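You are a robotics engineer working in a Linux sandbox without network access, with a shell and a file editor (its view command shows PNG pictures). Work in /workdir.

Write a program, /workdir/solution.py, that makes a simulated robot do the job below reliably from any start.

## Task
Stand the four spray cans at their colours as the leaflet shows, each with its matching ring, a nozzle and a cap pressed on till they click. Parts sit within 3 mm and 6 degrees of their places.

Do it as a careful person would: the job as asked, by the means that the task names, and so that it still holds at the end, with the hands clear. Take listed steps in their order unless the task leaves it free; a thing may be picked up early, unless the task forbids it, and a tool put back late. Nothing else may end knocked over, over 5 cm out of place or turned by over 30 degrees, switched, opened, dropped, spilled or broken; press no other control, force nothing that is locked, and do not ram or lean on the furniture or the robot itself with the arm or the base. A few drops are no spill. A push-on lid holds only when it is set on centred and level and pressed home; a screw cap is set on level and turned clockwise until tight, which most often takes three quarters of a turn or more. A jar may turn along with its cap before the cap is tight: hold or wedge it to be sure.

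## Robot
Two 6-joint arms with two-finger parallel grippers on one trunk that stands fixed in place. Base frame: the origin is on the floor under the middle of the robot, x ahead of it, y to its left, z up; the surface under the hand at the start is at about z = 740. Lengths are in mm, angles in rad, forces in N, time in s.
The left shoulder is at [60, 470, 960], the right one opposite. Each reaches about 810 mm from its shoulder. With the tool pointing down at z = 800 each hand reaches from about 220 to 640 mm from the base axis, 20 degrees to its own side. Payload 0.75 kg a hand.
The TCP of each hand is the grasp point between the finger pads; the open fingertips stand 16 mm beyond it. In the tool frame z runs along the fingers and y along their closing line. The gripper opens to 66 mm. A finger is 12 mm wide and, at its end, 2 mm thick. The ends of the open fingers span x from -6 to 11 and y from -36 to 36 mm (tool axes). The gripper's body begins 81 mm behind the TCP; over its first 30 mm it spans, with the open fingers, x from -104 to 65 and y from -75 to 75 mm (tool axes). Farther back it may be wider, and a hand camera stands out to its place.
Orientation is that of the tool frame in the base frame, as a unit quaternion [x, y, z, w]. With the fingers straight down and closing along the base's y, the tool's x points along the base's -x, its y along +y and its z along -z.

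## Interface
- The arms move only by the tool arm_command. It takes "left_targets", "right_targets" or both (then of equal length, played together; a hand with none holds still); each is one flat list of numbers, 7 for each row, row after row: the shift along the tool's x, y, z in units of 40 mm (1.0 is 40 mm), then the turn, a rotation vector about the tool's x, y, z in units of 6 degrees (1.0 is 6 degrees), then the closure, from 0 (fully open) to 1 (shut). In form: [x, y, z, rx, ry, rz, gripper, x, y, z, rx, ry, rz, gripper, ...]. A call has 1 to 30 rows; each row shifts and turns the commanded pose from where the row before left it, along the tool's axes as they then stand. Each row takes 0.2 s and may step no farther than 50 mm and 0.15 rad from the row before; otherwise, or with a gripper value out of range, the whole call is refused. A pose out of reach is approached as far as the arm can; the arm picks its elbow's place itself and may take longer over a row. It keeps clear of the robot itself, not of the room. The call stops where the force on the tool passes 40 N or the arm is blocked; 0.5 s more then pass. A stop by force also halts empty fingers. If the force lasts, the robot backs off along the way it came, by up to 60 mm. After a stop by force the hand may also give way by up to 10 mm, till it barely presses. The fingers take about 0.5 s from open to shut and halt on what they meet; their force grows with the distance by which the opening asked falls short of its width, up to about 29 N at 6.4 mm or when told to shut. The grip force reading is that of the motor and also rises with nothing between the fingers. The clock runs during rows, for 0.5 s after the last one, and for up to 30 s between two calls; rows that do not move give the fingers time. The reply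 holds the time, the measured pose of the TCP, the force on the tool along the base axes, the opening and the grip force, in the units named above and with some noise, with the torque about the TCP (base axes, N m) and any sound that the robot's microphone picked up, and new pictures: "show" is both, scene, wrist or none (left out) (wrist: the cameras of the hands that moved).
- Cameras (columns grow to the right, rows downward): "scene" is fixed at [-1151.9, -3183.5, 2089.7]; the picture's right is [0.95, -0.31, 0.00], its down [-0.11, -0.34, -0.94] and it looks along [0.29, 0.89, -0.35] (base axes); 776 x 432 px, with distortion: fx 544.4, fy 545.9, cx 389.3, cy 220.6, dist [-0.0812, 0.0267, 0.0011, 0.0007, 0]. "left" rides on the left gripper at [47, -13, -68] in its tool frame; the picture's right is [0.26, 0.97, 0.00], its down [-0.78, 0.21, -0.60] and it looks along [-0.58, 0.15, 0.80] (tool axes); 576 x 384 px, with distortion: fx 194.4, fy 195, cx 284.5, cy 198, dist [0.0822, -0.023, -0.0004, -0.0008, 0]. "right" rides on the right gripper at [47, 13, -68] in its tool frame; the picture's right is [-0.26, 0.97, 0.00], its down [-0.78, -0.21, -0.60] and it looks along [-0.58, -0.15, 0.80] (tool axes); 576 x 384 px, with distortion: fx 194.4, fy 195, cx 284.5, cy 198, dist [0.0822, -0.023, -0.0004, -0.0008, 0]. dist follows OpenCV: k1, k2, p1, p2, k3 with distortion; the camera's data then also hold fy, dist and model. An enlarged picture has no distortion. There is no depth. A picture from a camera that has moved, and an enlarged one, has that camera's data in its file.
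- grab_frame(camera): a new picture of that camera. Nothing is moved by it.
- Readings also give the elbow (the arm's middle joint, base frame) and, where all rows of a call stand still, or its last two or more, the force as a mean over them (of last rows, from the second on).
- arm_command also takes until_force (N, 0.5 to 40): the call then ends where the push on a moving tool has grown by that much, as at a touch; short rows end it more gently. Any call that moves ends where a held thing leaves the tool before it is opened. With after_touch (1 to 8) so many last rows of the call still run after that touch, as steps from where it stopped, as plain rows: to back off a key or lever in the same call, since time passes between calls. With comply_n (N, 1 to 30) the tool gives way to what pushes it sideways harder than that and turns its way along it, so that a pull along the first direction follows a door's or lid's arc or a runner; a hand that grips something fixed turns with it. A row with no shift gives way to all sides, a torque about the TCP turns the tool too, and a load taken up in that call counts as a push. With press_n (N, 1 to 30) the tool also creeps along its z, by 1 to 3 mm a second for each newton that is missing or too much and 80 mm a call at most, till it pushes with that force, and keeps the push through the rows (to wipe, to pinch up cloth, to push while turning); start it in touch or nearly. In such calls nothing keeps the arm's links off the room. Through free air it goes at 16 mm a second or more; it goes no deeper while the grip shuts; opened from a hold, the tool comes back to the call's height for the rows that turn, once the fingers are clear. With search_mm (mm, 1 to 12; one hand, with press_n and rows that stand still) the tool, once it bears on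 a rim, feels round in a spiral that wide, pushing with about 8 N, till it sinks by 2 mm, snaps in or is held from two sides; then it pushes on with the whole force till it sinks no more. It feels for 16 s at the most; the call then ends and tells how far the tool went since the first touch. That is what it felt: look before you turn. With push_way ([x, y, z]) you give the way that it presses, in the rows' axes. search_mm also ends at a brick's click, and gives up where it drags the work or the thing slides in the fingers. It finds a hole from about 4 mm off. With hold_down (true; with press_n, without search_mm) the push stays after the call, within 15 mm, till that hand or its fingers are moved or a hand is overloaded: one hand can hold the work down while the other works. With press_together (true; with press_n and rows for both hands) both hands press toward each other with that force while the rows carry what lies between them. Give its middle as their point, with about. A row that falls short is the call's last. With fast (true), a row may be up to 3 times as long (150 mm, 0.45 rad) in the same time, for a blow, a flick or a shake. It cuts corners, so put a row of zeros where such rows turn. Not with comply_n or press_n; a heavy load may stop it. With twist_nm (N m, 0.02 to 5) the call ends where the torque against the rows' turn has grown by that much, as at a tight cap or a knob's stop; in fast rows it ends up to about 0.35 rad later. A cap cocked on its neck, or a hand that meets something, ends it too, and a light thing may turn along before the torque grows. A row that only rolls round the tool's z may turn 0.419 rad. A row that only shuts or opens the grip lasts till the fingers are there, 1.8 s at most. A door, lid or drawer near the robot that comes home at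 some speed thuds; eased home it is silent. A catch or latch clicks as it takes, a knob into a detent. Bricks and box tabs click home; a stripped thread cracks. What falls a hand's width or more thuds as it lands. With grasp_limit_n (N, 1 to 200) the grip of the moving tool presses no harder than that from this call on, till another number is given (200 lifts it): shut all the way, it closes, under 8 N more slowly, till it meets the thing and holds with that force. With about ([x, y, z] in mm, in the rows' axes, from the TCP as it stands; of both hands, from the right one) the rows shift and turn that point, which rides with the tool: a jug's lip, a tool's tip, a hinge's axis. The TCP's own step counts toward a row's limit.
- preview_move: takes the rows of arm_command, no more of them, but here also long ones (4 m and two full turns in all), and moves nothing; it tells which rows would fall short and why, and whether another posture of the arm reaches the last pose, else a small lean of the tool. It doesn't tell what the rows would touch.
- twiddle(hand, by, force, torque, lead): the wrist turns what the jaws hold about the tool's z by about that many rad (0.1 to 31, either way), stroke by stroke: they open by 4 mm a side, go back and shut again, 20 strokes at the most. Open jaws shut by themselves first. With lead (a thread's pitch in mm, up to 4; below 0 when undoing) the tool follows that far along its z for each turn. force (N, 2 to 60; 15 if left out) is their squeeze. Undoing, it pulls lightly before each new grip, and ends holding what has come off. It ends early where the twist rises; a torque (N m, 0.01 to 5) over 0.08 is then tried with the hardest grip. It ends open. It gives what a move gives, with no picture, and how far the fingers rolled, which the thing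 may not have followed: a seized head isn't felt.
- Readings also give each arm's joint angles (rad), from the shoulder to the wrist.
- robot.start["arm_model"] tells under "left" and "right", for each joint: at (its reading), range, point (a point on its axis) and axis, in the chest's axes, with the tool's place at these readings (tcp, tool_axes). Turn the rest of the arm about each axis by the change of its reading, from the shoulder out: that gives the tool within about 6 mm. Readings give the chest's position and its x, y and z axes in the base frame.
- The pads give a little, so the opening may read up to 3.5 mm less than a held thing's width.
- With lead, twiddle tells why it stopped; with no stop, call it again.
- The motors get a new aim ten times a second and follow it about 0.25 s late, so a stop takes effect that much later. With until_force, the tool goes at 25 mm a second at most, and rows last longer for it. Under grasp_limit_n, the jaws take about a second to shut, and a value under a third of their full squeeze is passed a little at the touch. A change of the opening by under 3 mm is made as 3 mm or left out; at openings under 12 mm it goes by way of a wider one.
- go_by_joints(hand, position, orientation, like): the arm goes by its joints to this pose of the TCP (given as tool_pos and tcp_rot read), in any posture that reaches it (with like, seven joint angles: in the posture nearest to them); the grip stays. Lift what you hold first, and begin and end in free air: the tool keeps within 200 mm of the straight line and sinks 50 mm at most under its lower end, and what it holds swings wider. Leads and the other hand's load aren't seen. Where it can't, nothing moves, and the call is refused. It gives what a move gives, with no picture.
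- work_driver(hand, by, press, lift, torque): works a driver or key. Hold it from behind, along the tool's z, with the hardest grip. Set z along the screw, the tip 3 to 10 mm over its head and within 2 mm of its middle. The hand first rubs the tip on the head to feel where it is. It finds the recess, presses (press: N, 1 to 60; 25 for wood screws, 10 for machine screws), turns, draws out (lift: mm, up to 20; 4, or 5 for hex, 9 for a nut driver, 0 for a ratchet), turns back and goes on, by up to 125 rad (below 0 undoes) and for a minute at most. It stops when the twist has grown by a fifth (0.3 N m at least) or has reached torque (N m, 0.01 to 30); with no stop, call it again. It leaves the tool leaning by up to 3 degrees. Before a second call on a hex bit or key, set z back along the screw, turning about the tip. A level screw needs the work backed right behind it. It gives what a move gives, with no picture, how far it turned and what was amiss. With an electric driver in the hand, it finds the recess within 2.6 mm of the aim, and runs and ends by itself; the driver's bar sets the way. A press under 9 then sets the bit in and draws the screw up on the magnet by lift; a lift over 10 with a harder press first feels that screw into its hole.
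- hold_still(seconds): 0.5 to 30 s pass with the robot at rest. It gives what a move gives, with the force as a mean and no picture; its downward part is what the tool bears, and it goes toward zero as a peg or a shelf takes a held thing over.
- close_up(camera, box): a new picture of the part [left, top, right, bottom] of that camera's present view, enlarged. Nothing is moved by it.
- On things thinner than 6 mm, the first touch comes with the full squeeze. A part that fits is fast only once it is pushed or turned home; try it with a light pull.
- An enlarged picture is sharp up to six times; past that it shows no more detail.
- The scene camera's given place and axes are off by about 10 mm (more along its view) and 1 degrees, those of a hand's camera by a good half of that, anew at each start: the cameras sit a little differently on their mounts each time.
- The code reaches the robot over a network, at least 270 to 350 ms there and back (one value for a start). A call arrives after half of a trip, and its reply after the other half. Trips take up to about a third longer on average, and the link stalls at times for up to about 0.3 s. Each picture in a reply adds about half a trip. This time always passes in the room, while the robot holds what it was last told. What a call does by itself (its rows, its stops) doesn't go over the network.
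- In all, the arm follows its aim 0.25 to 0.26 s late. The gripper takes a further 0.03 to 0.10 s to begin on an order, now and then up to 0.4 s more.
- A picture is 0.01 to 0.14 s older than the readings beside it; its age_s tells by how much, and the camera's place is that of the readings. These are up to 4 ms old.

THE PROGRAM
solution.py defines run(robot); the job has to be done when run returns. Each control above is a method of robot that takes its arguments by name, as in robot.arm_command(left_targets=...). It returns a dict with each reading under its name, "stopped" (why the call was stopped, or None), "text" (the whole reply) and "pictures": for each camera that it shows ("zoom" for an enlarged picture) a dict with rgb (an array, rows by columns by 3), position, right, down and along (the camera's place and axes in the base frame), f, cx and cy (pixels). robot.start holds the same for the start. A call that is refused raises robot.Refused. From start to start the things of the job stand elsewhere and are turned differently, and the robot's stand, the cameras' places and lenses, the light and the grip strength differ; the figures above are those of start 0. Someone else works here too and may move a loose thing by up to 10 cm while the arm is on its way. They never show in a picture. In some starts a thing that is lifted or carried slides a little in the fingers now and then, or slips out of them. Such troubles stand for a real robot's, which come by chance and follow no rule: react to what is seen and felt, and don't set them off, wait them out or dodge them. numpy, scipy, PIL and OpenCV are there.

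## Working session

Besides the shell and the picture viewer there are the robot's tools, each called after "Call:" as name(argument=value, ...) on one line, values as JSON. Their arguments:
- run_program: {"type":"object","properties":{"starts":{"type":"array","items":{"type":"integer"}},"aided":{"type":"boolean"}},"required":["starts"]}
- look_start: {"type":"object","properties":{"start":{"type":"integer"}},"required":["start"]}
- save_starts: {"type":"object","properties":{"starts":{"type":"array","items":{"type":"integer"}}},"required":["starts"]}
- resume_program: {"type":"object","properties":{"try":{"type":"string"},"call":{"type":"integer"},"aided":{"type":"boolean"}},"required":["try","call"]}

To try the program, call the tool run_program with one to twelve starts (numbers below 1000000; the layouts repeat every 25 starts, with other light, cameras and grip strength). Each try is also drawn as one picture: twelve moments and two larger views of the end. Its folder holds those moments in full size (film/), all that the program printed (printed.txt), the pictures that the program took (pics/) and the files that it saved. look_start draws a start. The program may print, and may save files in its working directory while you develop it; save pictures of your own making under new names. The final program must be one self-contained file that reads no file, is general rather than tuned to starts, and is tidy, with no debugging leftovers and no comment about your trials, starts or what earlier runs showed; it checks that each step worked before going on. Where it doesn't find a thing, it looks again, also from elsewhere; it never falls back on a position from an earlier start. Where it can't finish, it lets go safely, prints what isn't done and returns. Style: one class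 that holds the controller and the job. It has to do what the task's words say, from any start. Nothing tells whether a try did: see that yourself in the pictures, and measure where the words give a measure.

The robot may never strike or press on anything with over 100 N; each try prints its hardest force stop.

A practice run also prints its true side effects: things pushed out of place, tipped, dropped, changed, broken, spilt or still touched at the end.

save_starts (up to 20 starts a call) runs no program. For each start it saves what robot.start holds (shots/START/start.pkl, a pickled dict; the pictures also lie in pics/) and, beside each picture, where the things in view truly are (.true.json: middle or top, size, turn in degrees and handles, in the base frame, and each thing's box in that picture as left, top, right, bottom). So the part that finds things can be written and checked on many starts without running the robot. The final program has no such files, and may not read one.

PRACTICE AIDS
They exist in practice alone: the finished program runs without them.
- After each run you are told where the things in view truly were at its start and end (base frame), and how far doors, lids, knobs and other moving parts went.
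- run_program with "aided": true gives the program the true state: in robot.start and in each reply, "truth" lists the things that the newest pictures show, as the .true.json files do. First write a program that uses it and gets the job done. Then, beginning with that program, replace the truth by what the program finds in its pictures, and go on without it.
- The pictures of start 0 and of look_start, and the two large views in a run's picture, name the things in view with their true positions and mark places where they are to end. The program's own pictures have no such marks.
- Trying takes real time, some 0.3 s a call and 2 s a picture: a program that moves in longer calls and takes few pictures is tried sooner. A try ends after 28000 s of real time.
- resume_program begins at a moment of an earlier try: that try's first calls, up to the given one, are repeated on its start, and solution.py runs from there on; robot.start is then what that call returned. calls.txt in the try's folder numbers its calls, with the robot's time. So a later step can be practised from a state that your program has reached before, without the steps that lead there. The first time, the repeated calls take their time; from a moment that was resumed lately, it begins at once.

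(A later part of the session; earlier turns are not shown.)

```bash
cd /workdir && cat src/e_find.py src/f_plan.py
```

```text
    # ------------------------------------------------------------------ finding things

    def top_view(self, views):
        """The colours of the table from above, just over the board, as most views see them."""
        points = np.dstack([MAP, np.full(MAP.shape[:2], TABLE_TOP + 14)])
        layers = []
        for view in views:
            pixels = self.project(view, points)
            usable = (sample(view.free, pixels) > 0) & (np.linalg.norm(points - view.origin, axis=2) < 520)
            layers.append(np.where(usable[..., None], sample(view.rgb, pixels), np.float32(np.inf)))
        layers = np.sort(layers, axis=0)
        count = np.isfinite(layers[..., :1]).sum(0)
        rgb = (np.take_along_axis(layers, np.maximum(count - 1, 0)[None] // 2, 0)
               + np.take_along_axis(layers, np.minimum(count // 2, len(views) - 1)[None], 0))[0] / 2
        seen = count[..., 0] >= 2
        rgb[~seen] = 0
        if self.wood is None:
            central = rgb[seen & (np.abs(MAP - [440, 0]) < [120, 300]).all(2)]
            self.wood = np.median(central[central[:, 0] > np.median(central[:, 0])], axis=0)
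        return {name: mask * seen for name, mask in tints(rgb, self.wood).items()}

    def nearest_views(self, views, point, count=7):
        showing = [v for v in views if sample(v.free, self.project(v, point[None]))[0]]
        return sorted(showing, key=lambda v: np.linalg.norm(v.origin - point))[:count]

    def level_at(self, point):
        """The height of the table or the board at a place."""
        on_board = slab_distance(self.slabs["board"], np.r_[point[:2], self.slabs["board"].centre[2]]) <= 0
        return self.table + BOARD_THICKNESS * on_board

    def find_stand(self, masks, views):
        """Find the four tags, the sockets beside them and the board under them."""
        tags = {}
        for colour in COLOURS:
            shapes = [(np.abs(np.sqrt(12 * np.linalg.eigvalsh(np.cov(b.T))) - [20, 66]).sum(), b.mean(0))
                      for b in blobs(masks[colour]) if len(b) > 100]
            if not shapes:
                return False
            tags[colour] = min(shapes, key=lambda shape: shape[0])[1]
        centre = np.mean(list(tags.values()), axis=0)
        along = np.linalg.svd(list(tags.values()) - centre)[2][0]
        order = sorted(COLOURS, key=lambda colour: tags[colour] @ along)
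        options = []
        for side in (1, -1):
            row = centre + side * TAG_TO_SOCKET * np.array([-along[1], along[0]])
            level = TABLE_TOP + BOARD_THICKNESS + PLATE_THICKNESS
            sockets = [make_thing("socket", np.r_[row + (i - 1.5) * SOCKET_PITCH * along, level], colour=colour)
                       for i, colour in enumerate(order)]
            match = self.fit(sockets, self.nearest_views(views, np.r_[row, level], 10),
                             freedoms(np.diag([6, 6, 7]), [UP * 0.03]))
            options.append((match, side, sockets))
        match, side, sockets = max(options, key=lambda option: option[0])
        if match < 0.2:
            return False
        self.sockets = {socket.colour: socket for socket in sockets}
        self.to_tags = -side * np.array([-along[1], along[0], 0])
        self.table = sockets[0].base[2] - PLATE_THICKNESS - BOARD_THICKNESS
        corners = cv2.boxPoints(cv2.minAreaRect(blobs(masks["wood"])[0].astype(np.float32)))
        sides = np.diff(corners[:3], axis=0)
        self.slabs["board"] = make_slab(np.r_[corners.mean(0), self.table], np.arctan2(*sides[0, ::-1]),
                                        np.r_[np.linalg.norm(sides, axis=1), 2 * BOARD_THICKNESS])
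        self.slabs["table"] = make_slab([500, 0, self.table - 100], 0, [2000, 2000, 200])
        self.slabs["leaflet"] = make_slab([corners[:, 0].max() + 130, corners[:, 1].mean(), 870], 0, [200, 500, 270])
        self.slabs["plate"] = make_slab(np.mean([s.base for s in sockets], axis=0) + 12 * self.to_tags - 10 * UP,
                                        np.arctan2(*along[::-1]), [330, 96, 20])
        return True

    def recognise(self, kind, colour, place, views):
        """The best fit of a part of that kind, standing or lying, at a place on the map, and its match."""
        level = self.level_at(place)
        views = self.nearest_views(views, np.r_[place, level + 10])
        thing = make_thing(kind, np.r_[place, level], colour=colour)
        spread = 4 + RADIUS[kind] / 3
        options = [(self.fit([thing], views, freedoms(np.diag([spread, spread, 4]))), thing)]
        if options[0][0] < 0.4 and kind == "cap":
            thing = make_thing(kind, np.r_[place, level], colour=colour)
            ways = freedoms(np.diag([spread, spread, 7]), np.diag([0.35, 0.35, 0])[:2])
            options.append((self.fit([thing], views, ways, tries=8000) - 0.05, thing))
        if max(option[0] for option in options) < 0.3 and kind != "ring":
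            back = CAN_BAND_HEIGHT if kind == "can" else HEIGHT[kind] / 2
            pivot = np.r_[place, level + RADIUS[kind]]
            for heading in np.radians(np.arange(0, 360, 30)):
                axes = rot_z(heading) @ rot_y(np.pi / 2)
                thing = make_thing(kind, pivot - back * axes[:, 2], axes, colour)
                ways = freedoms(np.diag([spread, spread, 4]), [UP * 0.3])
                options.append((self.fit([thing], views[:5], ways, pivot=pivot) - 0.03, thing))
        return max(options, key=lambda option: option[0])

    def find_parts(self, kind, colour, count, masks, views):
        """Add up to so many loose parts of a kind to the known things."""
        mask = masks[colour or {"nozzle": "white", "cap": "dark"}[kind]].copy()
        cells = np.dstack([MAP, np.full(MAP.shape[:2], self.table + 12)])
        mask[(slab_distance(self.slabs["plate"], cells) < 3) | (slab_distance(self.slabs["leaflet"], cells) < 0)] = 0
        for thing in self.things:
            mask[thing_distance(thing, cells) < 3] = 0
        patch, surround = {"can": ((0, 18), (45, 55)), "ring": ((18, 25), (0, 12)), "nozzle": ((0, 6), (14, 20)),
                           "cap": ((0, 16), (32, 40))}[kind]
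        for place in spots(mask, patch, surround, count + 4):
            match, thing = self.recognise(kind, colour, place, views)
            self.note("found?", kind, colour, place, match, thing.base, thing.axes[:, 2])
            if match > 0.22 and all(thing_distance(other, middle(thing)) > 4 for other in self.things):
                if kind == "nozzle":
                    self.read_outlet(thing, self.nearest_views(views, thing.base, 12))
                self.things.append(thing)
                count -= 1
                if count == 0:
                    break

    def missing(self):
        """Kind, colour and number of the parts whose places are not known."""
        wanted = [(kind, colour, 1) for kind in ("ring", "can") for colour in COLOURS]
        wanted += [("nozzle", None, 4), ("cap", None, 4)]
        counts = [(kind, colour, n - sum(t.kind == kind and t.colour == colour for t in self.things))
                  for kind, colour, n in wanted]
        return [entry for entry in counts if entry[2] > 0]

    def find_missing(self, views):
        masks = self.top_view(views)
        if self.sockets or self.find_stand(masks, views):
            for kind, colour, count in self.missing():
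                self.find_parts(kind, colour, count, masks, views)

    # ------------------------------------------------------------------ planning

    def hand_points(self, hand, width):
        """Points on the hand in the tool frame, fingers first, and how many belong to the fingers."""
        fingers = [[x, side * (width / 2 + y), 16 - 64 * t] for t in np.linspace(0, 1, 6) for side in (1, -1)
                   for x in np.linspace(-27 * t, 11 + 14 * t, 2 + int(2.5 * t)) for y in (0, 2.5 + 23 * t)]
        camera = -13 * SIDE[hand]
        blocks = [((40, 68), (camera - 15, camera + 15), (-60, -95)), ((-30, 30), (-75, 75), (-75, -111)),
                  ((-104, -30), (-30, 30), (-85, -145)), ((-35, 60), (-40, 40), (-111, -200))]
        body = []
        for block in blocks:
            lines = [np.linspace(a, b, int(abs(b - a) / 20) + 2) for a, b in block]
            grid = np.stack(np.meshgrid(*lines), -1).reshape(-1, 3)
            body.append(grid[sum(np.isin(grid[:, i], block[i]) for i in range(3)) > 0])
        return np.vstack([fingers] + body), len(fingers)

    def gaps(self, points, skip=()):
        """The distance of each point from the things, and from the flat furniture."""
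        centre = points.reshape(-1, 3).mean(0)
        spread = np.linalg.norm(points - centre, axis=-1).max() + 100
        near = [t for t in self.things + list(self.sockets.values())
                if all(t is not s for s in skip) and np.linalg.norm(middle(t) - centre) < spread]
        to_things = np.min([thing_distance(t, points) for t in near] + [np.full(points.shape[:-1], 99.0)], axis=0)
        return to_things, np.min([slab_distance(slab, points) for slab in self.slabs.values()], axis=0)

    @staticmethod
    def opening(kind):
        return min(66.0, 2 * RADIUS[kind] + 17)

    @staticmethod
    def grasp_pose(thing, heading, lean):
        how, axes = HANDLING[thing.kind], thing.axes @ tool_axes(heading, lean)
        return thing.base + how.height * thing.axes[:, 2] - axes @ how.pad, axes

    def grasp_cost(self, hand, thing, heading, lean, skip):
        """How awkward it is to hold the thing so where it is; infinite where the hand cannot."""
        position, axes = self.grasp_pose(thing, heading, lean)
        raised = position + HANDLING[thing.kind].rise * UP
        reach = max(self.reach(hand, position, axes), self.reach(hand, raised, axes))
        if not 230 < reach < 588 or axes[2, 2] > -0.15:
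            return np.inf
        high = self.inverse(hand, raised, axes)
        low = self.inverse(hand, position, axes, high)
        q = np.array([low, high])
        bend = np.min(q[:, 4] * np.sign(low[4]))
        if bend < 0.25 or abs(low[3] - high[3]) > 0.5 or (q < JOINT_LOW).any() or (q > JOINT_HIGH).any():
            return np.inf
        points, fingers = self.hand_shapes[hand, thing.kind]
        points = position + points @ axes.T
        to_things, to_slabs = self.gaps(points, skip)
        to_slabs[:fingers] += 14
        gap = min(to_things.min(), to_slabs.min() - 6, thing_distance(thing, points[fingers:]).min())
        if gap < 3:
            return np.inf
        return (max(reach - 530, 0) / 25) ** 2 + (max(18 - gap, 0) / 6) ** 2 + (max(0.5 - bend, 0) / 0.2) ** 2 \
            + 0.3 * abs(low[3]) + 0.15 * low[5] ** 2 + 2 * abs(axes[2, 1])

    def grasp_costs(self, thing, skip):
        """The cost of holding the thing where it is, by hand, lean and heading."""
        return np.array([[[self.grasp_cost(hand, thing, heading, lean, skip) for heading in HEADINGS]
                          for lean in LEANS] for hand in HANDS])

    @staticmethod
    def cheapest_move(picks, places, goal):
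        """The best hand, lean and headings for one move; a nozzle's outlet ties its two headings together."""
        costs = picks[..., :, None] + places[..., None, :] + ((np.array(LEANS) / 40) ** 2)[:, None, None]
        if goal.kind == "nozzle":
            costs = np.where(np.eye(len(HEADINGS), dtype=bool), costs, np.inf)
        hand, lean, pick, place = np.unravel_index(costs.argmin(), costs.shape)
        return SimpleNamespace(cost=costs.min(), hand=HANDS[hand], lean=LEANS[lean], pick=HEADINGS[pick],
                               place=HEADINGS[place], goal=goal)

    def free_places(self, thing):
        """Roomy places on the board where both hands can get at a part."""
        places = []
        for x in range(260, 520, 20):
            for y in range(-200, 201, 20):
                point = np.array([x, y, self.table + BOARD_THICKNESS])
                rim = point + (RADIUS[thing.kind] + 8) * np.array([[1, 0, 0], [-1, 0, 0], [0, 1, 0], [0, -1, 0]])
                room = min(self.gaps(point[None] + 5 * UP, [thing])[0][0], slab_distance(self.slabs["plate"], point))
                room -= RADIUS[thing.kind]
                if room > 12 and slab_distance(self.slabs["board"], rim - UP).max() < 0:
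                    far = max(np.linalg.norm(point - self.shoulder[hand]) for hand in HANDS)
                    places.append((far / 50 + (max(45 - room, 0) / 12) ** 2, point))
        chosen = []
        for _, point in sorted(places, key=lambda place: place[0]):
            if len(chosen) < 8 and all(np.linalg.norm(point - other) > 35 for other in chosen):
                chosen.append(point)
        return chosen

    def plan(self, thing, goal):
        """The next move of a part: right to its goal, or to a place from where that is easier; None if none."""
        picks, places = self.grasp_costs(thing, [thing]), self.grasp_costs(goal, [thing])
        direct = self.cheapest_move(picks, places, goal)
        options = [(direct.cost, direct)]
        if direct.cost > 8 and np.isfinite(picks).any() and np.isfinite(places).any():
            for point in self.free_places(thing):
                stop = make_thing(thing.kind, point, goal.axes)
                there = self.grasp_costs(stop, [thing])
                first, second = self.cheapest_move(picks, there, stop), self.cheapest_move(there, places, goal)
                options.append((4 + max(first.cost, second.cost) + 0.2 * first.cost, first))
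        cost, move = min(options, key=lambda option: option[0])
        return move if np.isfinite(cost) else None

    def travel(self, hand, position, axes):
        """Go to a pose: straight up till the way is clear, across and straight down; False if stopped."""
        if not self.slabs:
            return self.swing(hand, self.inverse(hand, position, axes))
        points = self.hand_points(hand, max(self.width(hand), 66 * (1 - self.closure[hand])))[0]
        held = self.held[hand]
        if held:
            points = np.vstack([points, held.grip[0] + hull_points(held.kind) @ held.grip[1].T])
        ends = [self.pose(hand), (position, axes)]
        start, goal = self.joints(hand), self.within_reach(hand, position, axes)
        loose_cans = sum(t.kind == "can" and bool(t.done) for t in self.things) < len(COLOURS)
        lowest = min(end[0][2] for end in ends)
        for height in np.arange(lowest, 1080, 15):
            vias = [self.within_reach(hand, np.r_[p[:2], max(p[2], height)], a) for p, a in ends]
            poses = [self.forward(hand, q) for q in np.linspace(*vias, 14)]
            swept = np.array([p + points @ a.T for p, a in poses])
            far = np.linalg.norm(ends[0][0][:2] - position[:2]) > 40
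            if loose_cans and not held and far and swept[..., 2].min() < self.table + 155:
                continue
            to_things, to_slabs = self.gaps(swept, [held])
            if min(to_things.min(), to_slabs.min()) > 18:
                break
        route = [start]
        for q in vias + [goal]:
            if np.abs(q - route[-1]).max() > 0.02:
                route.append(q)
        return all(self.swing(hand, q) for q in route[1:] or [goal])

    def within_reach(self, hand, position, axes):
        """Joint angles for a pose, drawn in toward the shoulder if the arm would be all but straight."""
        inward = unit((self.shoulder[hand] - position + axes[:, 2] * WRIST_TO_TCP) * [1, 1, 0])
        return self.inverse(hand, position + inward * max(self.reach(hand, position, axes) - 592, 0), axes)
```

```bash
cd /workdir && cat src/g_handle.py src/h_job.py
```

```text
    # ------------------------------------------------------------------ measuring from close by

    def others(self, *things):
        return [t for t in self.things if all(t is not thing for thing in things)]

    @staticmethod
    def frame_points(thing):
        """Points that a close picture of the thing has to hold: all of it, or the top of a standing can."""
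        points = hull_points(thing.kind)
        if thing.kind == "can" and thing.axes[2, 2] > 0.8:
            points = points[points[:, 2] > 90]
        points = thing.base + points @ thing.axes.T
        return np.vstack([points + 7 * step for step in np.vstack([np.eye(3), -np.eye(3)])])

    def read_outlet(self, nozzle, views):
        """Turn the nozzle's axes so that x goes through its red outlet; False if no view shows it."""
        angles = np.radians(np.arange(0, 360, 3))
        turned = nozzle.axes @ np.array([rot_z(angle) for angle in angles])
        points, red, count = nozzle.base + turned @ OUTLET, 0.0, 0.5
        for view in views:
            r, g, b = (sample(view.rgb, self.project(view, points)) * (WOOD / self.wood)).T
            faces = (unit(view.origin - points) * turned[:, :, 0]).sum(1) > 0.1
            red, count = red + faces * np.maximum((r + b) / 2 - g, 0) / np.maximum(r, 60), count + faces
        red = red / count
        self.note("outlet", red.max(), np.degrees(angles[red.argmax()]))
        if red.max() < 0.025:
            return False
        weight = np.maximum(red - red.max() / 2, 0)
        nozzle.axes = nozzle.axes @ rot_z(np.angle(weight @ np.exp(1j * angles)))
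        return True

    def locate(self, hand, thing):
        """Measure a thing at rest in a close picture; False if it is not where it was."""
        view = self.look_closely(hand, self.frame_points(thing))
        seen = make_thing(thing.kind, thing.base, thing.axes)
        upright = abs(thing.axes[2, 2])
        turns = [] if upright > 0.9999 else [UP * 0.12] if upright < 0.5 else np.diag([0.12, 0.12, 0])[:2]
        match = self.fit([seen], [view], freedoms(np.diag([8, 8, 5]), turns), self.others(thing))
        self.note("locate", thing.kind, match, seen.base - thing.base, seen.axes[:, 2], view=view, things=[seen])
        if match < 0.35:
            return False
        thing.base, thing.axes = seen.base, seen.axes
        if thing.kind == "nozzle" and not self.read_outlet(thing, [view]):
            x, y, _ = (view.origin - thing.base) @ thing.axes
            if x > 0.3 * abs(y):
                thing.axes = thing.axes @ rot_z(np.arctan2(-y, -x))
        return True

    def carry_along(self, hand, position, axes):
        """Put the held part where the tool's pose has it."""
        thing = self.held[hand]
        thing.base, thing.axes = position + axes @ thing.grip[0], axes @ thing.grip[1]

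    def holding(self, hand):
        return abs(self.width(hand) + 1.5 - 2 * RADIUS[self.held[hand].kind]) < 4

    def measure_held(self, hand, view):
        """Measure how the part sits between the fingers, near where it was or else slid farther."""
        thing = self.held[hand]
        self.carry_along(hand, view.tcp, view.tool)
        x, y, z = view.tool.T
        roll = np.cross(y, thing.axes[:, 2]) * (0.02 if thing.kind == "can" else 0.09)
        options = []
        for slide, tilt, handicap in ((4, 0.04, 0.0), (14, 0.35, 0.05)):
            seen = make_thing(thing.kind, thing.base, thing.axes)
            match = self.fit([seen], [view], freedoms([slide * x, 3 * y, slide * z], [tilt * y, roll]),
                             tries=900 * slide, pivot=view.tcp + view.tool @ HANDLING[thing.kind].pad)
            options.append((match - handicap, seen))
        match, seen = max(options, key=lambda option: option[0])
        self.note("held", thing.kind, options[0][0], options[1][0], (seen.base - thing.base) @ view.tool, seen.axes[:, 2], view=view, things=[seen])
        if match > 0.25:
            thing.grip = (seen.base - view.tcp) @ view.tool, view.tool.T @ seen.axes
            self.carry_along(hand, view.tcp, view.tool)
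        return match > 0.25

    # ------------------------------------------------------------------ handling

    def pick(self, thing, plan):
        """Look at the part from above, take it and lift it. Tells "held", "turned", "gone" or "missed"."""
        hand, rise = plan.hand, HANDLING[thing.kind].rise * UP
        self.grip(hand, 1 - self.opening(thing.kind) / 66, rows=1)
        position, planned = self.grasp_pose(thing, plan.pick, plan.lean)
        if not (self.travel(hand, position + rise, planned) and self.locate(hand, thing)):
            return "gone"
        position, axes = self.grasp_pose(thing, plan.pick, plan.lean)
        if np.linalg.norm(turn_between(planned, axes)) > 0.3:
            return "turned"
        if np.linalg.norm((position - self.pose(hand)[0])[:2]) > 3:
            self.line(hand, position + 0.8 * rise, axes)
        slack = HANDLING[thing.kind].slack
        if not (self.line(hand, position + (3 - slack) * UP, axes) and self.settle(hand, position, axes, 1.5, slack)):
            self.line(hand, position + rise, axes)
            return "gone"
        self.note("at part", self.pose(hand)[0] - position)
        self.grip(hand, 1.0, rows=5)
        position, axes = self.pose(hand)
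        offset = (thing.base - position) @ axes
        offset[1] -= (middle(thing) - position) @ axes[:, 1]
        thing.grip = offset, axes.T @ thing.axes
        self.held[hand], self.load[hand] = thing, CAN_MASS * (thing.kind == "can")
        if self.holding(hand):
            self.line(hand, position + 25 * UP, axes)
        self.note("gripped", self.width(hand))
        if self.holding(hand):
            return "held"
        self.release(hand)
        return "missed"

    def placing_pose(self, hand, goal, heading):
        """The tool's pose that has the held part upright at the goal, with the fingers toward a heading."""
        offset, held_axes = self.held[hand].grip
        axes = goal.axes @ tool_axes(heading, np.degrees(np.arctan2(-held_axes[0, 2], -held_axes[2, 2])))
        axes = turn(np.cross(axes @ held_axes[:, 2], goal.axes[:, 2])) @ axes
        return goal.base - axes @ offset, axes

    def lower(self, hand, position, axes, enough):
        """Lower the hand step by step till it is that little above a pose; False if it bears on something before."""
        above, stalls = self.pose(hand)[0][2] - position[2], 0
        while above > enough and stalls < 2:
            moved_on = self.line(hand, position + max(above - 7, -3.0) * UP, axes)
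            before, above = above, self.pose(hand)[0][2] - position[2]
            stalls = 2 if not moved_on else stalls + 1 if before - above < 0.7 else 0
            self.rep(hand, position, axes, "  lower")
        return above < enough + 3

    def press(self, hand, axes, forces):
        """Push straight down, harder step by step, till there is a click.

        The arm is a spring: it is aimed at where the same force as a weight would take it."""
        clicks, load, anchor = self.clicks, self.load[hand], self.pose(hand)[0]
        aim = anchor.copy()
        for force in forces:
            self.load[hand] = load - force / 9.81
            aim[2] = self.pose(hand)[0][2] - 1
            q = self.inverse(hand, aim, axes, self.joints(hand))
            moved_on = self.send(hand, [self.motor_pose(hand, q)] * 3)
            self.rep(hand, anchor, axes, "  press %d" % force)
            if self.clicks > clicks or not moved_on:
                break
            aim += np.clip(0.7 * (anchor - self.pose(hand)[0]), -3, 3)
        self.load[hand] = load
        return self.clicks > clicks

    def release(self, hand):
        """Stop pushing, open the fingers and draw them up and away."""
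        thing = self.held[hand]
        self.carry_along(hand, *self.pose(hand))
        self.load[hand], self.held[hand] = 0.0, None
        self.send(hand, [self.motor_pose(hand, self.joints(hand))] * 2)
        self.grip(hand, 1 - self.opening(thing.kind) / 66, rows=4)
        position, axes = self.pose(hand)
        self.line(hand, position + HANDLING[thing.kind].rise * UP, axes)

    def stack(self, colour):
        """The can of a colour and the parts that are on it."""
        return [t for kind in HANDLING for t in self.things if t.kind == kind and t.done == colour]

    def take_aim(self, hand, goal, stack):
        """Measure the held part and the can under it in one picture; False if either is not seen."""
        thing = self.held[hand]
        self.carry_along(hand, *self.pose(hand))
        framed = np.vstack([self.frame_points(t) for t in [thing] + stack])
        view = self.look(hand) if thing.kind == "can" else self.look_closely(hand, framed)
        if not self.measure_held(hand, view):
            return False
        if stack:
            seen = [make_thing(t.kind, t.base, t.axes) for t in stack]
            match = self.fit(seen, [view], freedoms(np.diag([6, 6, 4])), seen + [thing])
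            shift = seen[0].base - stack[0].base
            self.note("target", match, shift, view=view, things=seen + [thing])
            if match < 0.3:
                return False
            for t in stack + [goal]:
                t.base = t.base + shift
        return True

    def deliver(self, plan, colour):
        """Carry the held part to the plan's goal and set it down there, or into the place of a colour."""
        hand, goal = plan.hand, plan.goal
        thing = self.held[hand]
        how = HANDLING[thing.kind]
        overlap, stack = (how.overlap, self.stack(colour)) if colour else (0.0, [])
        clicks = self.clicks
        for attempt in range(5):
            position, axes = self.placing_pose(hand, goal, plan.place)
            if attempt == 0:
                self.travel(hand, position + (overlap + 16) * UP, axes)
            if not (self.holding(hand) and self.line(hand, position + (overlap + 13) * UP, axes)):
                continue
            if not self.take_aim(hand, goal, stack) and attempt < 2:
                continue
            position, axes = self.placing_pose(hand, goal, plan.place)
            position = position + self.test_offset(colour, attempt)
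            self.settle(hand, position + (overlap + 5) * UP, axes, how.aim if colour else 3.0, 3.0)
            self.rep(hand, position, axes, "hover")
            down = self.holding(hand) and self.lower(hand, position, axes, how.click if stack else -0.5)
            if down and stack and self.clicks == clicks:
                self.press(hand, axes, how.forces)
            if self.clicks > clicks if stack else down and self.holding(hand):
                self.release(hand)
                thing.base, thing.axes = goal.base, goal.axes @ rot_z(self.twist(thing, goal))
                return True
        self.release(hand)
        return False

    @staticmethod
    def twist(thing, goal):
        x, y, _ = thing.axes[:, 0] @ goal.axes
        return np.arctan2(y, x) if thing.kind == "nozzle" else 0.0

    # ------------------------------------------------------------------ the job

    def take_turn(self, hand):
        """Have every other hand parked out of the way."""
        for other in HANDS:
            if other != hand and other not in self.parked:
                self.travel(other, PARKING * [1, SIDE[other], 1], tool_axes(0, 5))
                self.parked.add(other)
        self.parked.discard(hand)

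    def survey(self, count=2 * len(STATIONS), near=np.zeros(3)):
        """Pictures from so many of the viewing stations, those that look nearest to a place."""
        stops = []
        for hand in HANDS:
            s = SIDE[hand]
            for x, y, z, heading, lean, roll in STATIONS:
                position, axes = np.array([x, s * y, z]), tool_axes(s * heading, lean, s * roll)
                stops.append((np.linalg.norm((position + 100 * axes[:, 2] - near)[:2]), hand, position, axes))
        limit = sorted(stop[0] for stop in stops)[count - 1]
        views = []
        for distance, hand, position, axes in stops:
            if distance <= limit:
                self.take_turn(hand)
                if self.closure[hand]:
                    self.grip(hand, 0.0, rows=1)
                self.travel(hand, position, axes)
                views.append(self.look(hand))
        return views

    def search(self, lost):
        """Look for a part that is no longer where it was: round there first, then everywhere."""
        self.things = self.others(lost)
        for count in (6, 2 * len(STATIONS)):
            if self.missing():
                self.find_missing(self.survey(count, lost.base))
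        self.note("searched", self.missing())

    def check_seated(self, hand, thing, under):
        """Whether a picture shows the part at its seat."""
        if not self.locate(hand, thing):
            return False
        miss = thing.base - under.base - HANDLING[thing.kind].seat * UP
        self.note("seated", miss)
        return np.linalg.norm(miss) < 3

    def advance(self, kind, colour):
        """Make the next move that brings a part toward its place at a colour; False if there is none."""
        under = self.sockets[colour] if kind == "can" else self.stack(colour)[0]
        facing = rot_z(np.arctan2(self.to_tags[1], self.to_tags[0]))
        goal = make_thing(kind, under.base + HANDLING[kind].seat * UP, facing)
        loose = [t for t in self.things if t.kind == kind and not t.done and t.colour in (colour, None)]
        loose.sort(key=lambda t: np.linalg.norm(t.base - goal.base))
        thing, plan = next(((t, p) for t in loose for p in [self.plan(t, goal)] if p), (None, None))
        if not plan:
            return False
        hand, final = plan.hand, plan.goal is goal
        self.note("PLAN", kind, colour, plan.cost, hand, plan.lean, plan.pick, plan.place, thing.base, plan.goal.base, final)
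        self.take_turn(hand)
        if final and kind == "can":
            self.travel(hand, under.base + 75 * UP, self.grasp_pose(goal, plan.place, plan.lean)[1])
            self.locate(hand, under)
            goal.base = under.base
        outcome = self.pick(thing, plan)
        self.note("pick", outcome)
        if outcome == "held":
            delivered = self.deliver(plan, colour if final else None)
            self.note("delivered", delivered)
            if delivered and final and self.check_seated(hand, thing, under):
                thing.done = colour
            elif not delivered and not self.locate(hand, thing):
                self.search(thing)
            self.tell(colour if kind in ("can", "ring") else kind)
        elif outcome != "turned":
            self.search(thing)
        return True

    def assemble(self):
        """Work through the leaflet's steps, in each from the middle sockets outward."""
        order = sorted(COLOURS, key=lambda colour: abs(self.sockets[colour].base[1]))
        for step, kind in enumerate(HANDLING):
            for colour in 2 * order:
                for _ in range(5):
                    if len(self.stack(colour)) != step or not self.advance(kind, colour):
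                        break

    def prepare(self):
        """Calibrate the arms and find the stand and the parts."""
        views = self.survey()
        self.note("calib", self.calibrate(views))
        self.find_missing(views)
        self.note("missing", self.missing())
```

```bash
cd /workdir && cat dev/harness.py dev/e4.py dev/lib.py; cat mont.py; cat lay.py
```

```text
import pickle,time,os,traceback
np.set_printoptions(precision=2,suppress=True,linewidth=220)
LOG=open('log.txt','w')
def say(*a): print(*a,file=LOG,flush=True)
class Dev(SprayCanJob):
    def __init__(s,robot):
        super().__init__(robot); s.views=[]; s.truth={}; s.ncall=0
    def call(s,name,**k):
        o=super().call(name,**k); s.ncall+=1
        ex=[l for l in o['text'].split('\n') if l and not l.startswith(('left_','right_','time_s','chest','pictures','truth','left joints','right joints','head pan','taken','stops so far')) and 'times; it has' not in l]
        if ex: say('   !',s.ncall,name,ex)
        if o.get('stopped'): say('   ! STOPPED',s.ncall,name,o['stopped'])
        if 'truth' in o: s.truth=o['truth']
        return o
    def make_view(s,h,p):
        v=super().make_view(h,p); v.truth=s.truth; v.things=[SimpleNamespace(**t.__dict__) for t in s.things]; v.n=len(s.views); v.call=s.ncall; s.views.append(v); return v
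    def note(s,*a,view=None,things=()):
        say('[%d t%.0f]'%(s.ncall,s.state['time_s']),*[round(float(x),2) if isinstance(x,(float,np.floating)) else x for x in a],'' if view is None else 'v%d'%view.n)
        if view is not None:
            im=np.ascontiguousarray(view.rgb[...,::-1])
            for t in things:
                for u in s.project(view,s.visible_edges([t],view,s.others(t) if 0 else [])[0]): cv2.circle(im,tuple(np.round(u*16).astype(int)),12,(0,255,0),-1,cv2.LINE_AA,4)
            cv2.imwrite('fit_%03d_%s.jpg'%(view.n,a[0].split()[0]),im)
    def debug(s,*a): pass
    def test_offset(s,*a): return 0
    def tell(s,name):
        for t in s.truth:
            if name in t['name']: say('   truth',t['name'],t['centre'],'tilt',t.get('tilt'),'yaw',t.get('yaw'))
    def rep(s,h,p=None,R=None,tag=''):
        P,A=s.pose(h)
        say(tag,s.ncall,'t%.1f'%s.state['time_s'],h[0],P if p is None else P-p,'' if R is None else np.degrees(turn_between(R,A)),'F',s.state[h+'_contact_force'],'w',s.width(h),s.state[h+'_grip_force'])
    def dump(s):
        for v in s.views: v.__dict__.pop('edges',None)
        pickle.dump(dict(views=s.views,errors=s.errors,mount=s.mount,start=s.robot.start),open('views.pkl','wb'))
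    def find(s,name):
        return [np.array(t['centre']) for t in s.truth if name in t['name']]
def run(robot):
    j=Dev(robot)
    try: experiment(j)
    except Exception: say(traceback.format_exc()); print('CRASH')
    j.dump(); print('stacks',{c:len(j.stack(c)) for c in COLOURS},'cpu',round(time.process_time()))
def experiment(j):
    j.prepare()
    for h in HANDS: e=j.errors[h]; say(h,np.degrees(e[:6]),e[6:9],np.degrees(e[9:]))
    j.assemble(); j.take_turn(None)
import sys,pickle,glob,numpy as np,cv2,importlib.util,os,subprocess
sys.path.insert(0,'/workdir')
np.set_printoptions(precision=2,suppress=True,linewidth=220)
def core():
    src=''.join(open(f).read() for f in sorted(glob.glob('/workdir/src/a_*.py'))+['/workdir/src/stations.py']+sorted(glob.glob('/workdir/src/b_*.py'))+sorted(glob.glob('/workdir/src/[c-y]_*.py')))
    open('/tmp/core_mod.py','w').write(src)
    sp=importlib.util.spec_from_file_location('core_mod','/tmp/core_mod.py'); m=importlib.util.module_from_spec(sp); sys.modules['core_mod']=m; sp.loader.exec_module(m); return m
C=core()
class Fake:
    def __init__(s,st): s.start=st
def load(run):
    d=pickle.load(open(f'/workdir/runs/{run}/views.pkl','rb'))
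    j=C.SprayCanJob(Fake(d['start'])); j.errors=d['errors']; j.mount=d['mount']
    return j,d['views'],d
def draw(j,v,things,others=(),scale=1,col=(0,255,0)):
    im=cv2.resize(np.ascontiguousarray(v.rgb[...,::-1]),None,fx=scale,fy=scale,interpolation=cv2.INTER_CUBIC)
    for t in things:
        P,_=j.visible_edges([t],v,[o for o in others if o is not t])
        for u in j.project(v,P): cv2.circle(im,tuple(np.round(((u+.5)*scale-.5)*16).astype(int)),14,col,-1,cv2.LINE_AA,4)
    return im
from mont import mont
import sys,cv2,numpy as np
def mont(files,out,cols=2,scale=1.0,rot=False):
    ims=[]
    for f in files:
        im=cv2.imread(f) if isinstance(f,str) else f
        if rot: im=im[::-1,::-1]
        im=cv2.resize(im,None,fx=scale,fy=scale,interpolation=cv2.INTER_CUBIC if scale>1 else cv2.INTER_AREA)
        if isinstance(f,str): cv2.putText(im,f[-28:],(3,12),0,0.45,(0,255,255),1)
        ims.append(im)
    h=max(i.shape[0] for i in ims);w=max(i.shape[1] for i in ims)
    rows=(len(ims)+cols-1)//cols
    M=np.zeros((rows*h,cols*w,3),np.uint8)
    for k,i in enumerate(ims):
        M[k//cols*h:k//cols*h+i.shape[0],k%cols*w:k%cols*w+i.shape[1]]=i
    cv2.imwrite(out,M)
if __name__=='__main__':
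    mont(sys.argv[4:],sys.argv[1],int(sys.argv[2]),abs(float(sys.argv[3])),float(sys.argv[3])<0)
import json,pickle,glob,numpy as np
def truth(s):
    th={}
    for c in ['scene','left','right']:
        for t in json.load(open(f'shots/{s}/pics/000_{c}.true.json'))['things']:
            th[(t['name'],tuple(t['centre']))]=t
    return list(th.values())
if __name__=='__main__':
  for s in range(25):
    T=truth(s)
    d=pickle.load(open(f'shots/{s}/start.pkl','rb'))
    print('==',s,len(T),d['left_tool_pos'],d['right_tool_pos'])
    for k in ['stand','board','leaflet','can','cap','ring','nozzle']:
        L=[t for t in T if t['name'].split()[-1]==k]
        if L: print('  ',k,' '.join((t['name'][0] if k in('can','ring') else '')+'(%d,%d,%d'%tuple(t['centre'])+(',y%d'%t['yaw'] if k in ('stand','board','leaflet') or t['tilt'] else '')+(',T%d'%t['tilt'] if t['tilt'] else '')+')' for t in L))
    o=[t['name'] for t in T if t['name'].split()[-1] not in ['stand','board','leaflet','can','cap','ring','nozzle']]
    if o: print(o)
```

```bash
cd /workdir && grep -n -E "found\? cap|PLAN cap|locate cap|pick |searched" runs/013_start2/log.txt | tail -50 | cut -c1-220; ls runs/013_start2/fit_* | tail -20; python3 lay.py | grep -E "==|,T" | cut -c1-250
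```

```text
389:[545 t966] PLAN cap blue 0.32 right 5 20 60 [ 432.83 -346.53  745.57] [280.     0.   749.37] False 
390:[549 t973] locate cap 0.24 [-0.82 -1.12 -0.19] [0. 0. 1.] v77
391:[549 t973] pick gone 
392:[562 t991] found? cap None [ 436. -340.] 0.52 [ 432.39 -347.02  745.27] [0. 0. 1.] 
393:[562 t991] searched [] 
394:[562 t991] PLAN cap blue 0.37 right 5 20 60 [ 432.39 -347.02  745.27] [280.     0.   749.37] False 
395:[565 t997] locate cap 0.22 [ 1.13  0.2  -0.44] [0. 0. 1.] v84
396:[565 t997] pick gone 
397:[578 t1014] found? cap None [ 436. -340.] 0.52 [ 432.81 -346.9   745.04] [0. 0. 1.] 
398:[578 t1014] searched [] 
399:[578 t1014] PLAN cap blue 0.42 right 5 20 60 [ 432.81 -346.9   745.04] [280.     0.   749.37] False 
400:[581 t1022] locate cap 0.24 [-0.51 -0.82  0.12] [0. 0. 1.] v91
401:[581 t1022] pick gone 
402:[594 t1038] found? cap None [ 434. -338.] 0.53 [ 431.89 -347.43  746.61] [0. 0. 1.] 
403:[594 t1038] searched [] 
404:[594 t1038] PLAN cap blue 0.16 right 5 20 60 [ 431.89 -347.43  746.61] [280.     0.   749.37] False 
405:[597 t1046] locate cap 0.23 [ 0.5  -0.39  0.18] [0. 0. 1.] v98
406:[597 t1046] pick gone 
407:[610 t1062] found? cap None [ 442. -344.] 0.53 [ 432.76 -347.08  744.86] [0. 0. 1.] 
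408:[610 t1062] searched [] 
409:[610 t1062] PLAN cap blue 0.46 right 5 20 60 [ 432.76 -347.08  744.86] [280.     0.   749.37] False 
410:[613 t1069] locate cap 0.22 [-0.24 -0.63  0.35] [0. 0. 1.] v105
411:[613 t1069] pick gone 
412:[626 t1086] found? cap None [ 440. -342.] 0.53 [ 432.5  -346.99  744.87] [0. 0. 1.] 
413:[626 t1086] searched [] 
414:[626 t1086] PLAN cap blue 0.46 right 5 20 60 [ 432.5  -346.99  744.87] [280.     0.   749.37] False 
415:[629 t1094] locate cap 0.23 [ 1.11 -0.03 -0.53] [0. 0. 1.] v112
416:[629 t1094] pick gone 
417:[642 t1111] found? cap None [ 440. -342.] 0.51 [ 432.51 -347.2   745.  ] [0. 0. 1.] 
418:[642 t1111] searched [] 
419:[642 t1111] PLAN cap blue 0.43 right 5 20 60 [ 432.51 -347.2   745.  ] [280.     0.   749.37] False 
420:[645 t1117] locate cap 0.22 [-0.17  0.88  1.52] [0. 0. 1.] v119
421:[645 t1117] pick gone 
422:[658 t1134] found? cap None [ 434. -338.] 0.52 [ 432.09 -346.88  746.3 ] [0. 0. 1.] 
423:[658 t1134] searched [] 
424:[658 t1134] PLAN cap blue 0.2 right 5 20 60 [ 432.09 -346.88  746.3 ] [280.     0.   749.37] False 
425:[661 t1141] locate cap 0.22 [-0.08 -0.54  1.31] [0. 0. 1.] v126
426:[661 t1141] pick gone 
427:[674 t1158] found? cap None [ 442. -344.] 0.53 [ 432.92 -347.14  744.61] [0. 0. 1.] 
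428:[674 t1158] searched [] 
429:[674 t1158] PLAN cap blue 0.52 right 5 20 60 [ 432.92 -347.14  744.61] [280.     0.   749.37] False 
430:[677 t1166] locate cap 0.23 [-0.96 -0.53  2.63] [0. 0. 1.] v133
431:[677 t1166] pick gone 
432:[690 t1182] found? cap None [ 442. -344.] 0.53 [ 432.35 -347.02  745.04] [0. 0. 1.] 
433:[690 t1182] searched [] 
434:[690 t1182] PLAN cap blue 0.42 right 5 20 60 [ 432.35 -347.02  745.04] [280.     0.   749.37] False 
435:[693 t1190] locate cap 0.23 [ 0.04 -0.62  0.11] [0. 0. 1.] v140
436:[693 t1190] pick gone 
437:[706 t1206] found? cap None [ 440. -342.] 0.53 [ 432.86 -347.08  744.56] [0. 0. 1.] 
438:[706 t1206] searched [] 
runs/013_start2/fit_069_target.jpg
runs/013_start2/fit_070_locate.jpg
runs/013_start2/fit_071_locate.jpg
runs/013_start2/fit_072_held.jpg
runs/013_start2/fit_072_target.jpg
runs/013_start2/fit_073_locate.jpg
runs/013_start2/fit_074_locate.jpg
runs/013_start2/fit_075_held.jpg
runs/013_start2/fit_075_target.jpg
runs/013_start2/fit_076_locate.jpg
runs/013_start2/fit_077_locate.jpg
runs/013_start2/fit_084_locate.jpg
runs/013_start2/fit_091_locate.jpg
runs/013_start2/fit_098_locate.jpg
runs/013_start2/fit_105_locate.jpg
runs/013_start2/fit_112_locate.jpg
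runs/013_start2/fit_119_locate.jpg
runs/013_start2/fit_126_locate.jpg
runs/013_start2/fit_133_locate.jpg
runs/013_start2/fit_140_locate.jpg
== 0 16 [324.7, 141.1, 1017.4] [355.2, -220.8, 1038.5]
== 1 16 [378.8, 258.6, 1072.3] [285.2, -53.2, 1074.8]
== 2 16 [377.9, 275.5, 1045.8] [343.4, -86.0, 987.7]
   can r(410,303,813) y(499,541,766,y-178,T90) g(548,318,813) b(388,534,766,y178,T90)
   cap (429,-187,763) (439,-342,760,y-127,T19) (523,-206,763)
== 3 16 [335.5, 113.7, 1030.0] [324.8, -141.4, 1045.2]
   can r(445,204,813) y(584,432,766,y-176,T90) g(659,194,813) b(480,324,813)
== 4 16 [407.9, 339.5, 1013.4] [353.4, -1.9, 958.2]
== 5 16 [332.6, 121.9, 995.2] [367.7, -198.8, 1023.9]
== 6 15 [374.5, 312.2, 1069.2] [352.8, -23.2, 958.5]
   can r(304,248,813) y(449,540,766,y-1,T90) g(453,262,813) b(349,428,813)
   cap (293,-225,763) (405,-271,763) (433,-169,763) (440,-356,759,y-21,T15)
== 7 16 [449.6, 309.4, 1017.7] [284.6, -55.0, 1051.3]
== 8 16 [318.7, 154.5, 1036.4] [377.4, -180.1, 1005.4]
   can r(470,195,813) y(569,430,766,y-175,T90) g(603,199,813) b(461,447,766,y-2,T90)
== 9 16 [338.7, 103.1, 1018.6] [320.5, -150.5, 1032.7]
== 10 16 [275.6, 92.1, 1082.9] [380.8, -172.2, 987.3]
   can r(527,199,813) y(594,448,766,y-179,T90) g(654,231,813) b(435,374,805)
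== 11 16 [274.0, 96.5, 1071.5] [318.2, -155.2, 1048.1]
   can r(347,163,813) y(481,276,813) g(526,170,813) b(343,434,766,y180,T90)
== 12 16 [395.0, 257.7, 1040.5] [268.8, -108.9, 1073.8]
== 13 16 [344.5, 80.0, 993.3] [354.3, -222.1, 1044.4]
== 14 16 [363.1, 268.0, 993.3] [350.3, -49.3, 959.9]
   can r(473,266,813) y(613,410,813) g(570,294,813) b(477,543,766,y2,T90)
== 15 16 [299.2, 190.2, 1085.6] [341.9, -89.6, 994.2]
   cap (386,-262,763) (398,-406,759,y-122,T15) (502,-213,763)
== 16 16 [318.5, 154.7, 1063.3] [337.3, -108.4, 1016.6]
   can r(417,240,813) y(474,481,766,y-176,T90) g(485,236,813) b(373,480,766,y-176,T90)
== 17 16 [398.7, 125.1, 960.3] [335.1, -113.6, 1031.9]
   can r(513,186,813) y(578,387,805) g(611,222,813) b(389,453,766,y-1,T90)
== 18 16 [321.2, 149.6, 1043.3] [390.9, -147.8, 960.9]
== 19 16 [355.7, 220.3, 1032.6] [348.6, -60.3, 1025.6]
== 20 16 [264.6, 119.5, 1087.1] [328.9, -131.1, 1019.7]
   can r(334,244,813) y(439,481,766,y-2,T90) g(524,239,813) b(332,477,766,y0,T90)
== 21 16 [340.2, 98.0, 999.2] [324.3, -142.1, 1001.2]
   can r(370,195,813) y(468,442,766,y-8,T90) g(526,211,813) b(360,335,813)
== 22 16 [338.4, 245.8, 1081.6] [350.8, -44.9, 959.1]
   can r(428,302,813) y(524,547,766,y175,T90) g(528,302,813) b(431,420,813)
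== 23 16 [321.9, 148.7, 1021.0] [335.2, -113.3, 1034.7]
== 24 16 [347.3, 337.3, 1033.7] [353.1, -15.4, 959.2]
```

```bash
cd /workdir && grep -n -E "found\? cap|locate cap" runs/013_start7/log.txt | tail -12 | cut -c1-220; python3 mont.py /tmp/m.png 2 1 runs/013_start2/fit_077_locate.jpg runs/013_start2/fit_084_locate.jpg $(ls runs/013_start7/fit_*locate* | tail -2)
```

```text
437:[657 t1154] locate cap 0.24 [ 0.6  -0.14  0.15] [0. 0. 1.] v109
439:[670 t1170] found? cap None [ 624. -354.] 0.57 [ 620.87 -356.66  739.87] [0. 0. 1.] 
442:[673 t1176] locate cap 0.23 [0.16 0.28 1.17] [0. 0. 1.] v116
444:[686 t1192] found? cap None [ 624. -354.] 0.57 [ 621.31 -356.92  739.63] [0. 0. 1.] 
447:[689 t1198] locate cap 0.24 [-0.51  0.86  1.59] [0. 0. 1.] v123
449:[702 t1214] found? cap None [ 624. -354.] 0.57 [ 621.16 -356.87  739.78] [0. 0. 1.] 
452:[705 t1220] locate cap 0.24 [ 1.03 -0.   -0.56] [0. 0. 1.] v130
454:[718 t1236] found? cap None [ 624. -354.] 0.57 [ 621.2  -356.88  739.81] [0. 0. 1.] 
457:[721 t1242] locate cap 0.24 [ 0.83  0.48 -0.14] [0. 0. 1.] v137
459:[734 t1258] found? cap None [ 624. -354.] 0.57 [ 620.92 -356.9   740.05] [0. 0. 1.] 
462:[737 t1264] locate cap 0.24 [ 1.43  0.42 -0.35] [0. 0. 1.] v144
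464:[750 t1280] found? cap None [ 624. -354.] 0.56 [ 621.17 -356.9   739.76] [0. 0. 1.] 
```

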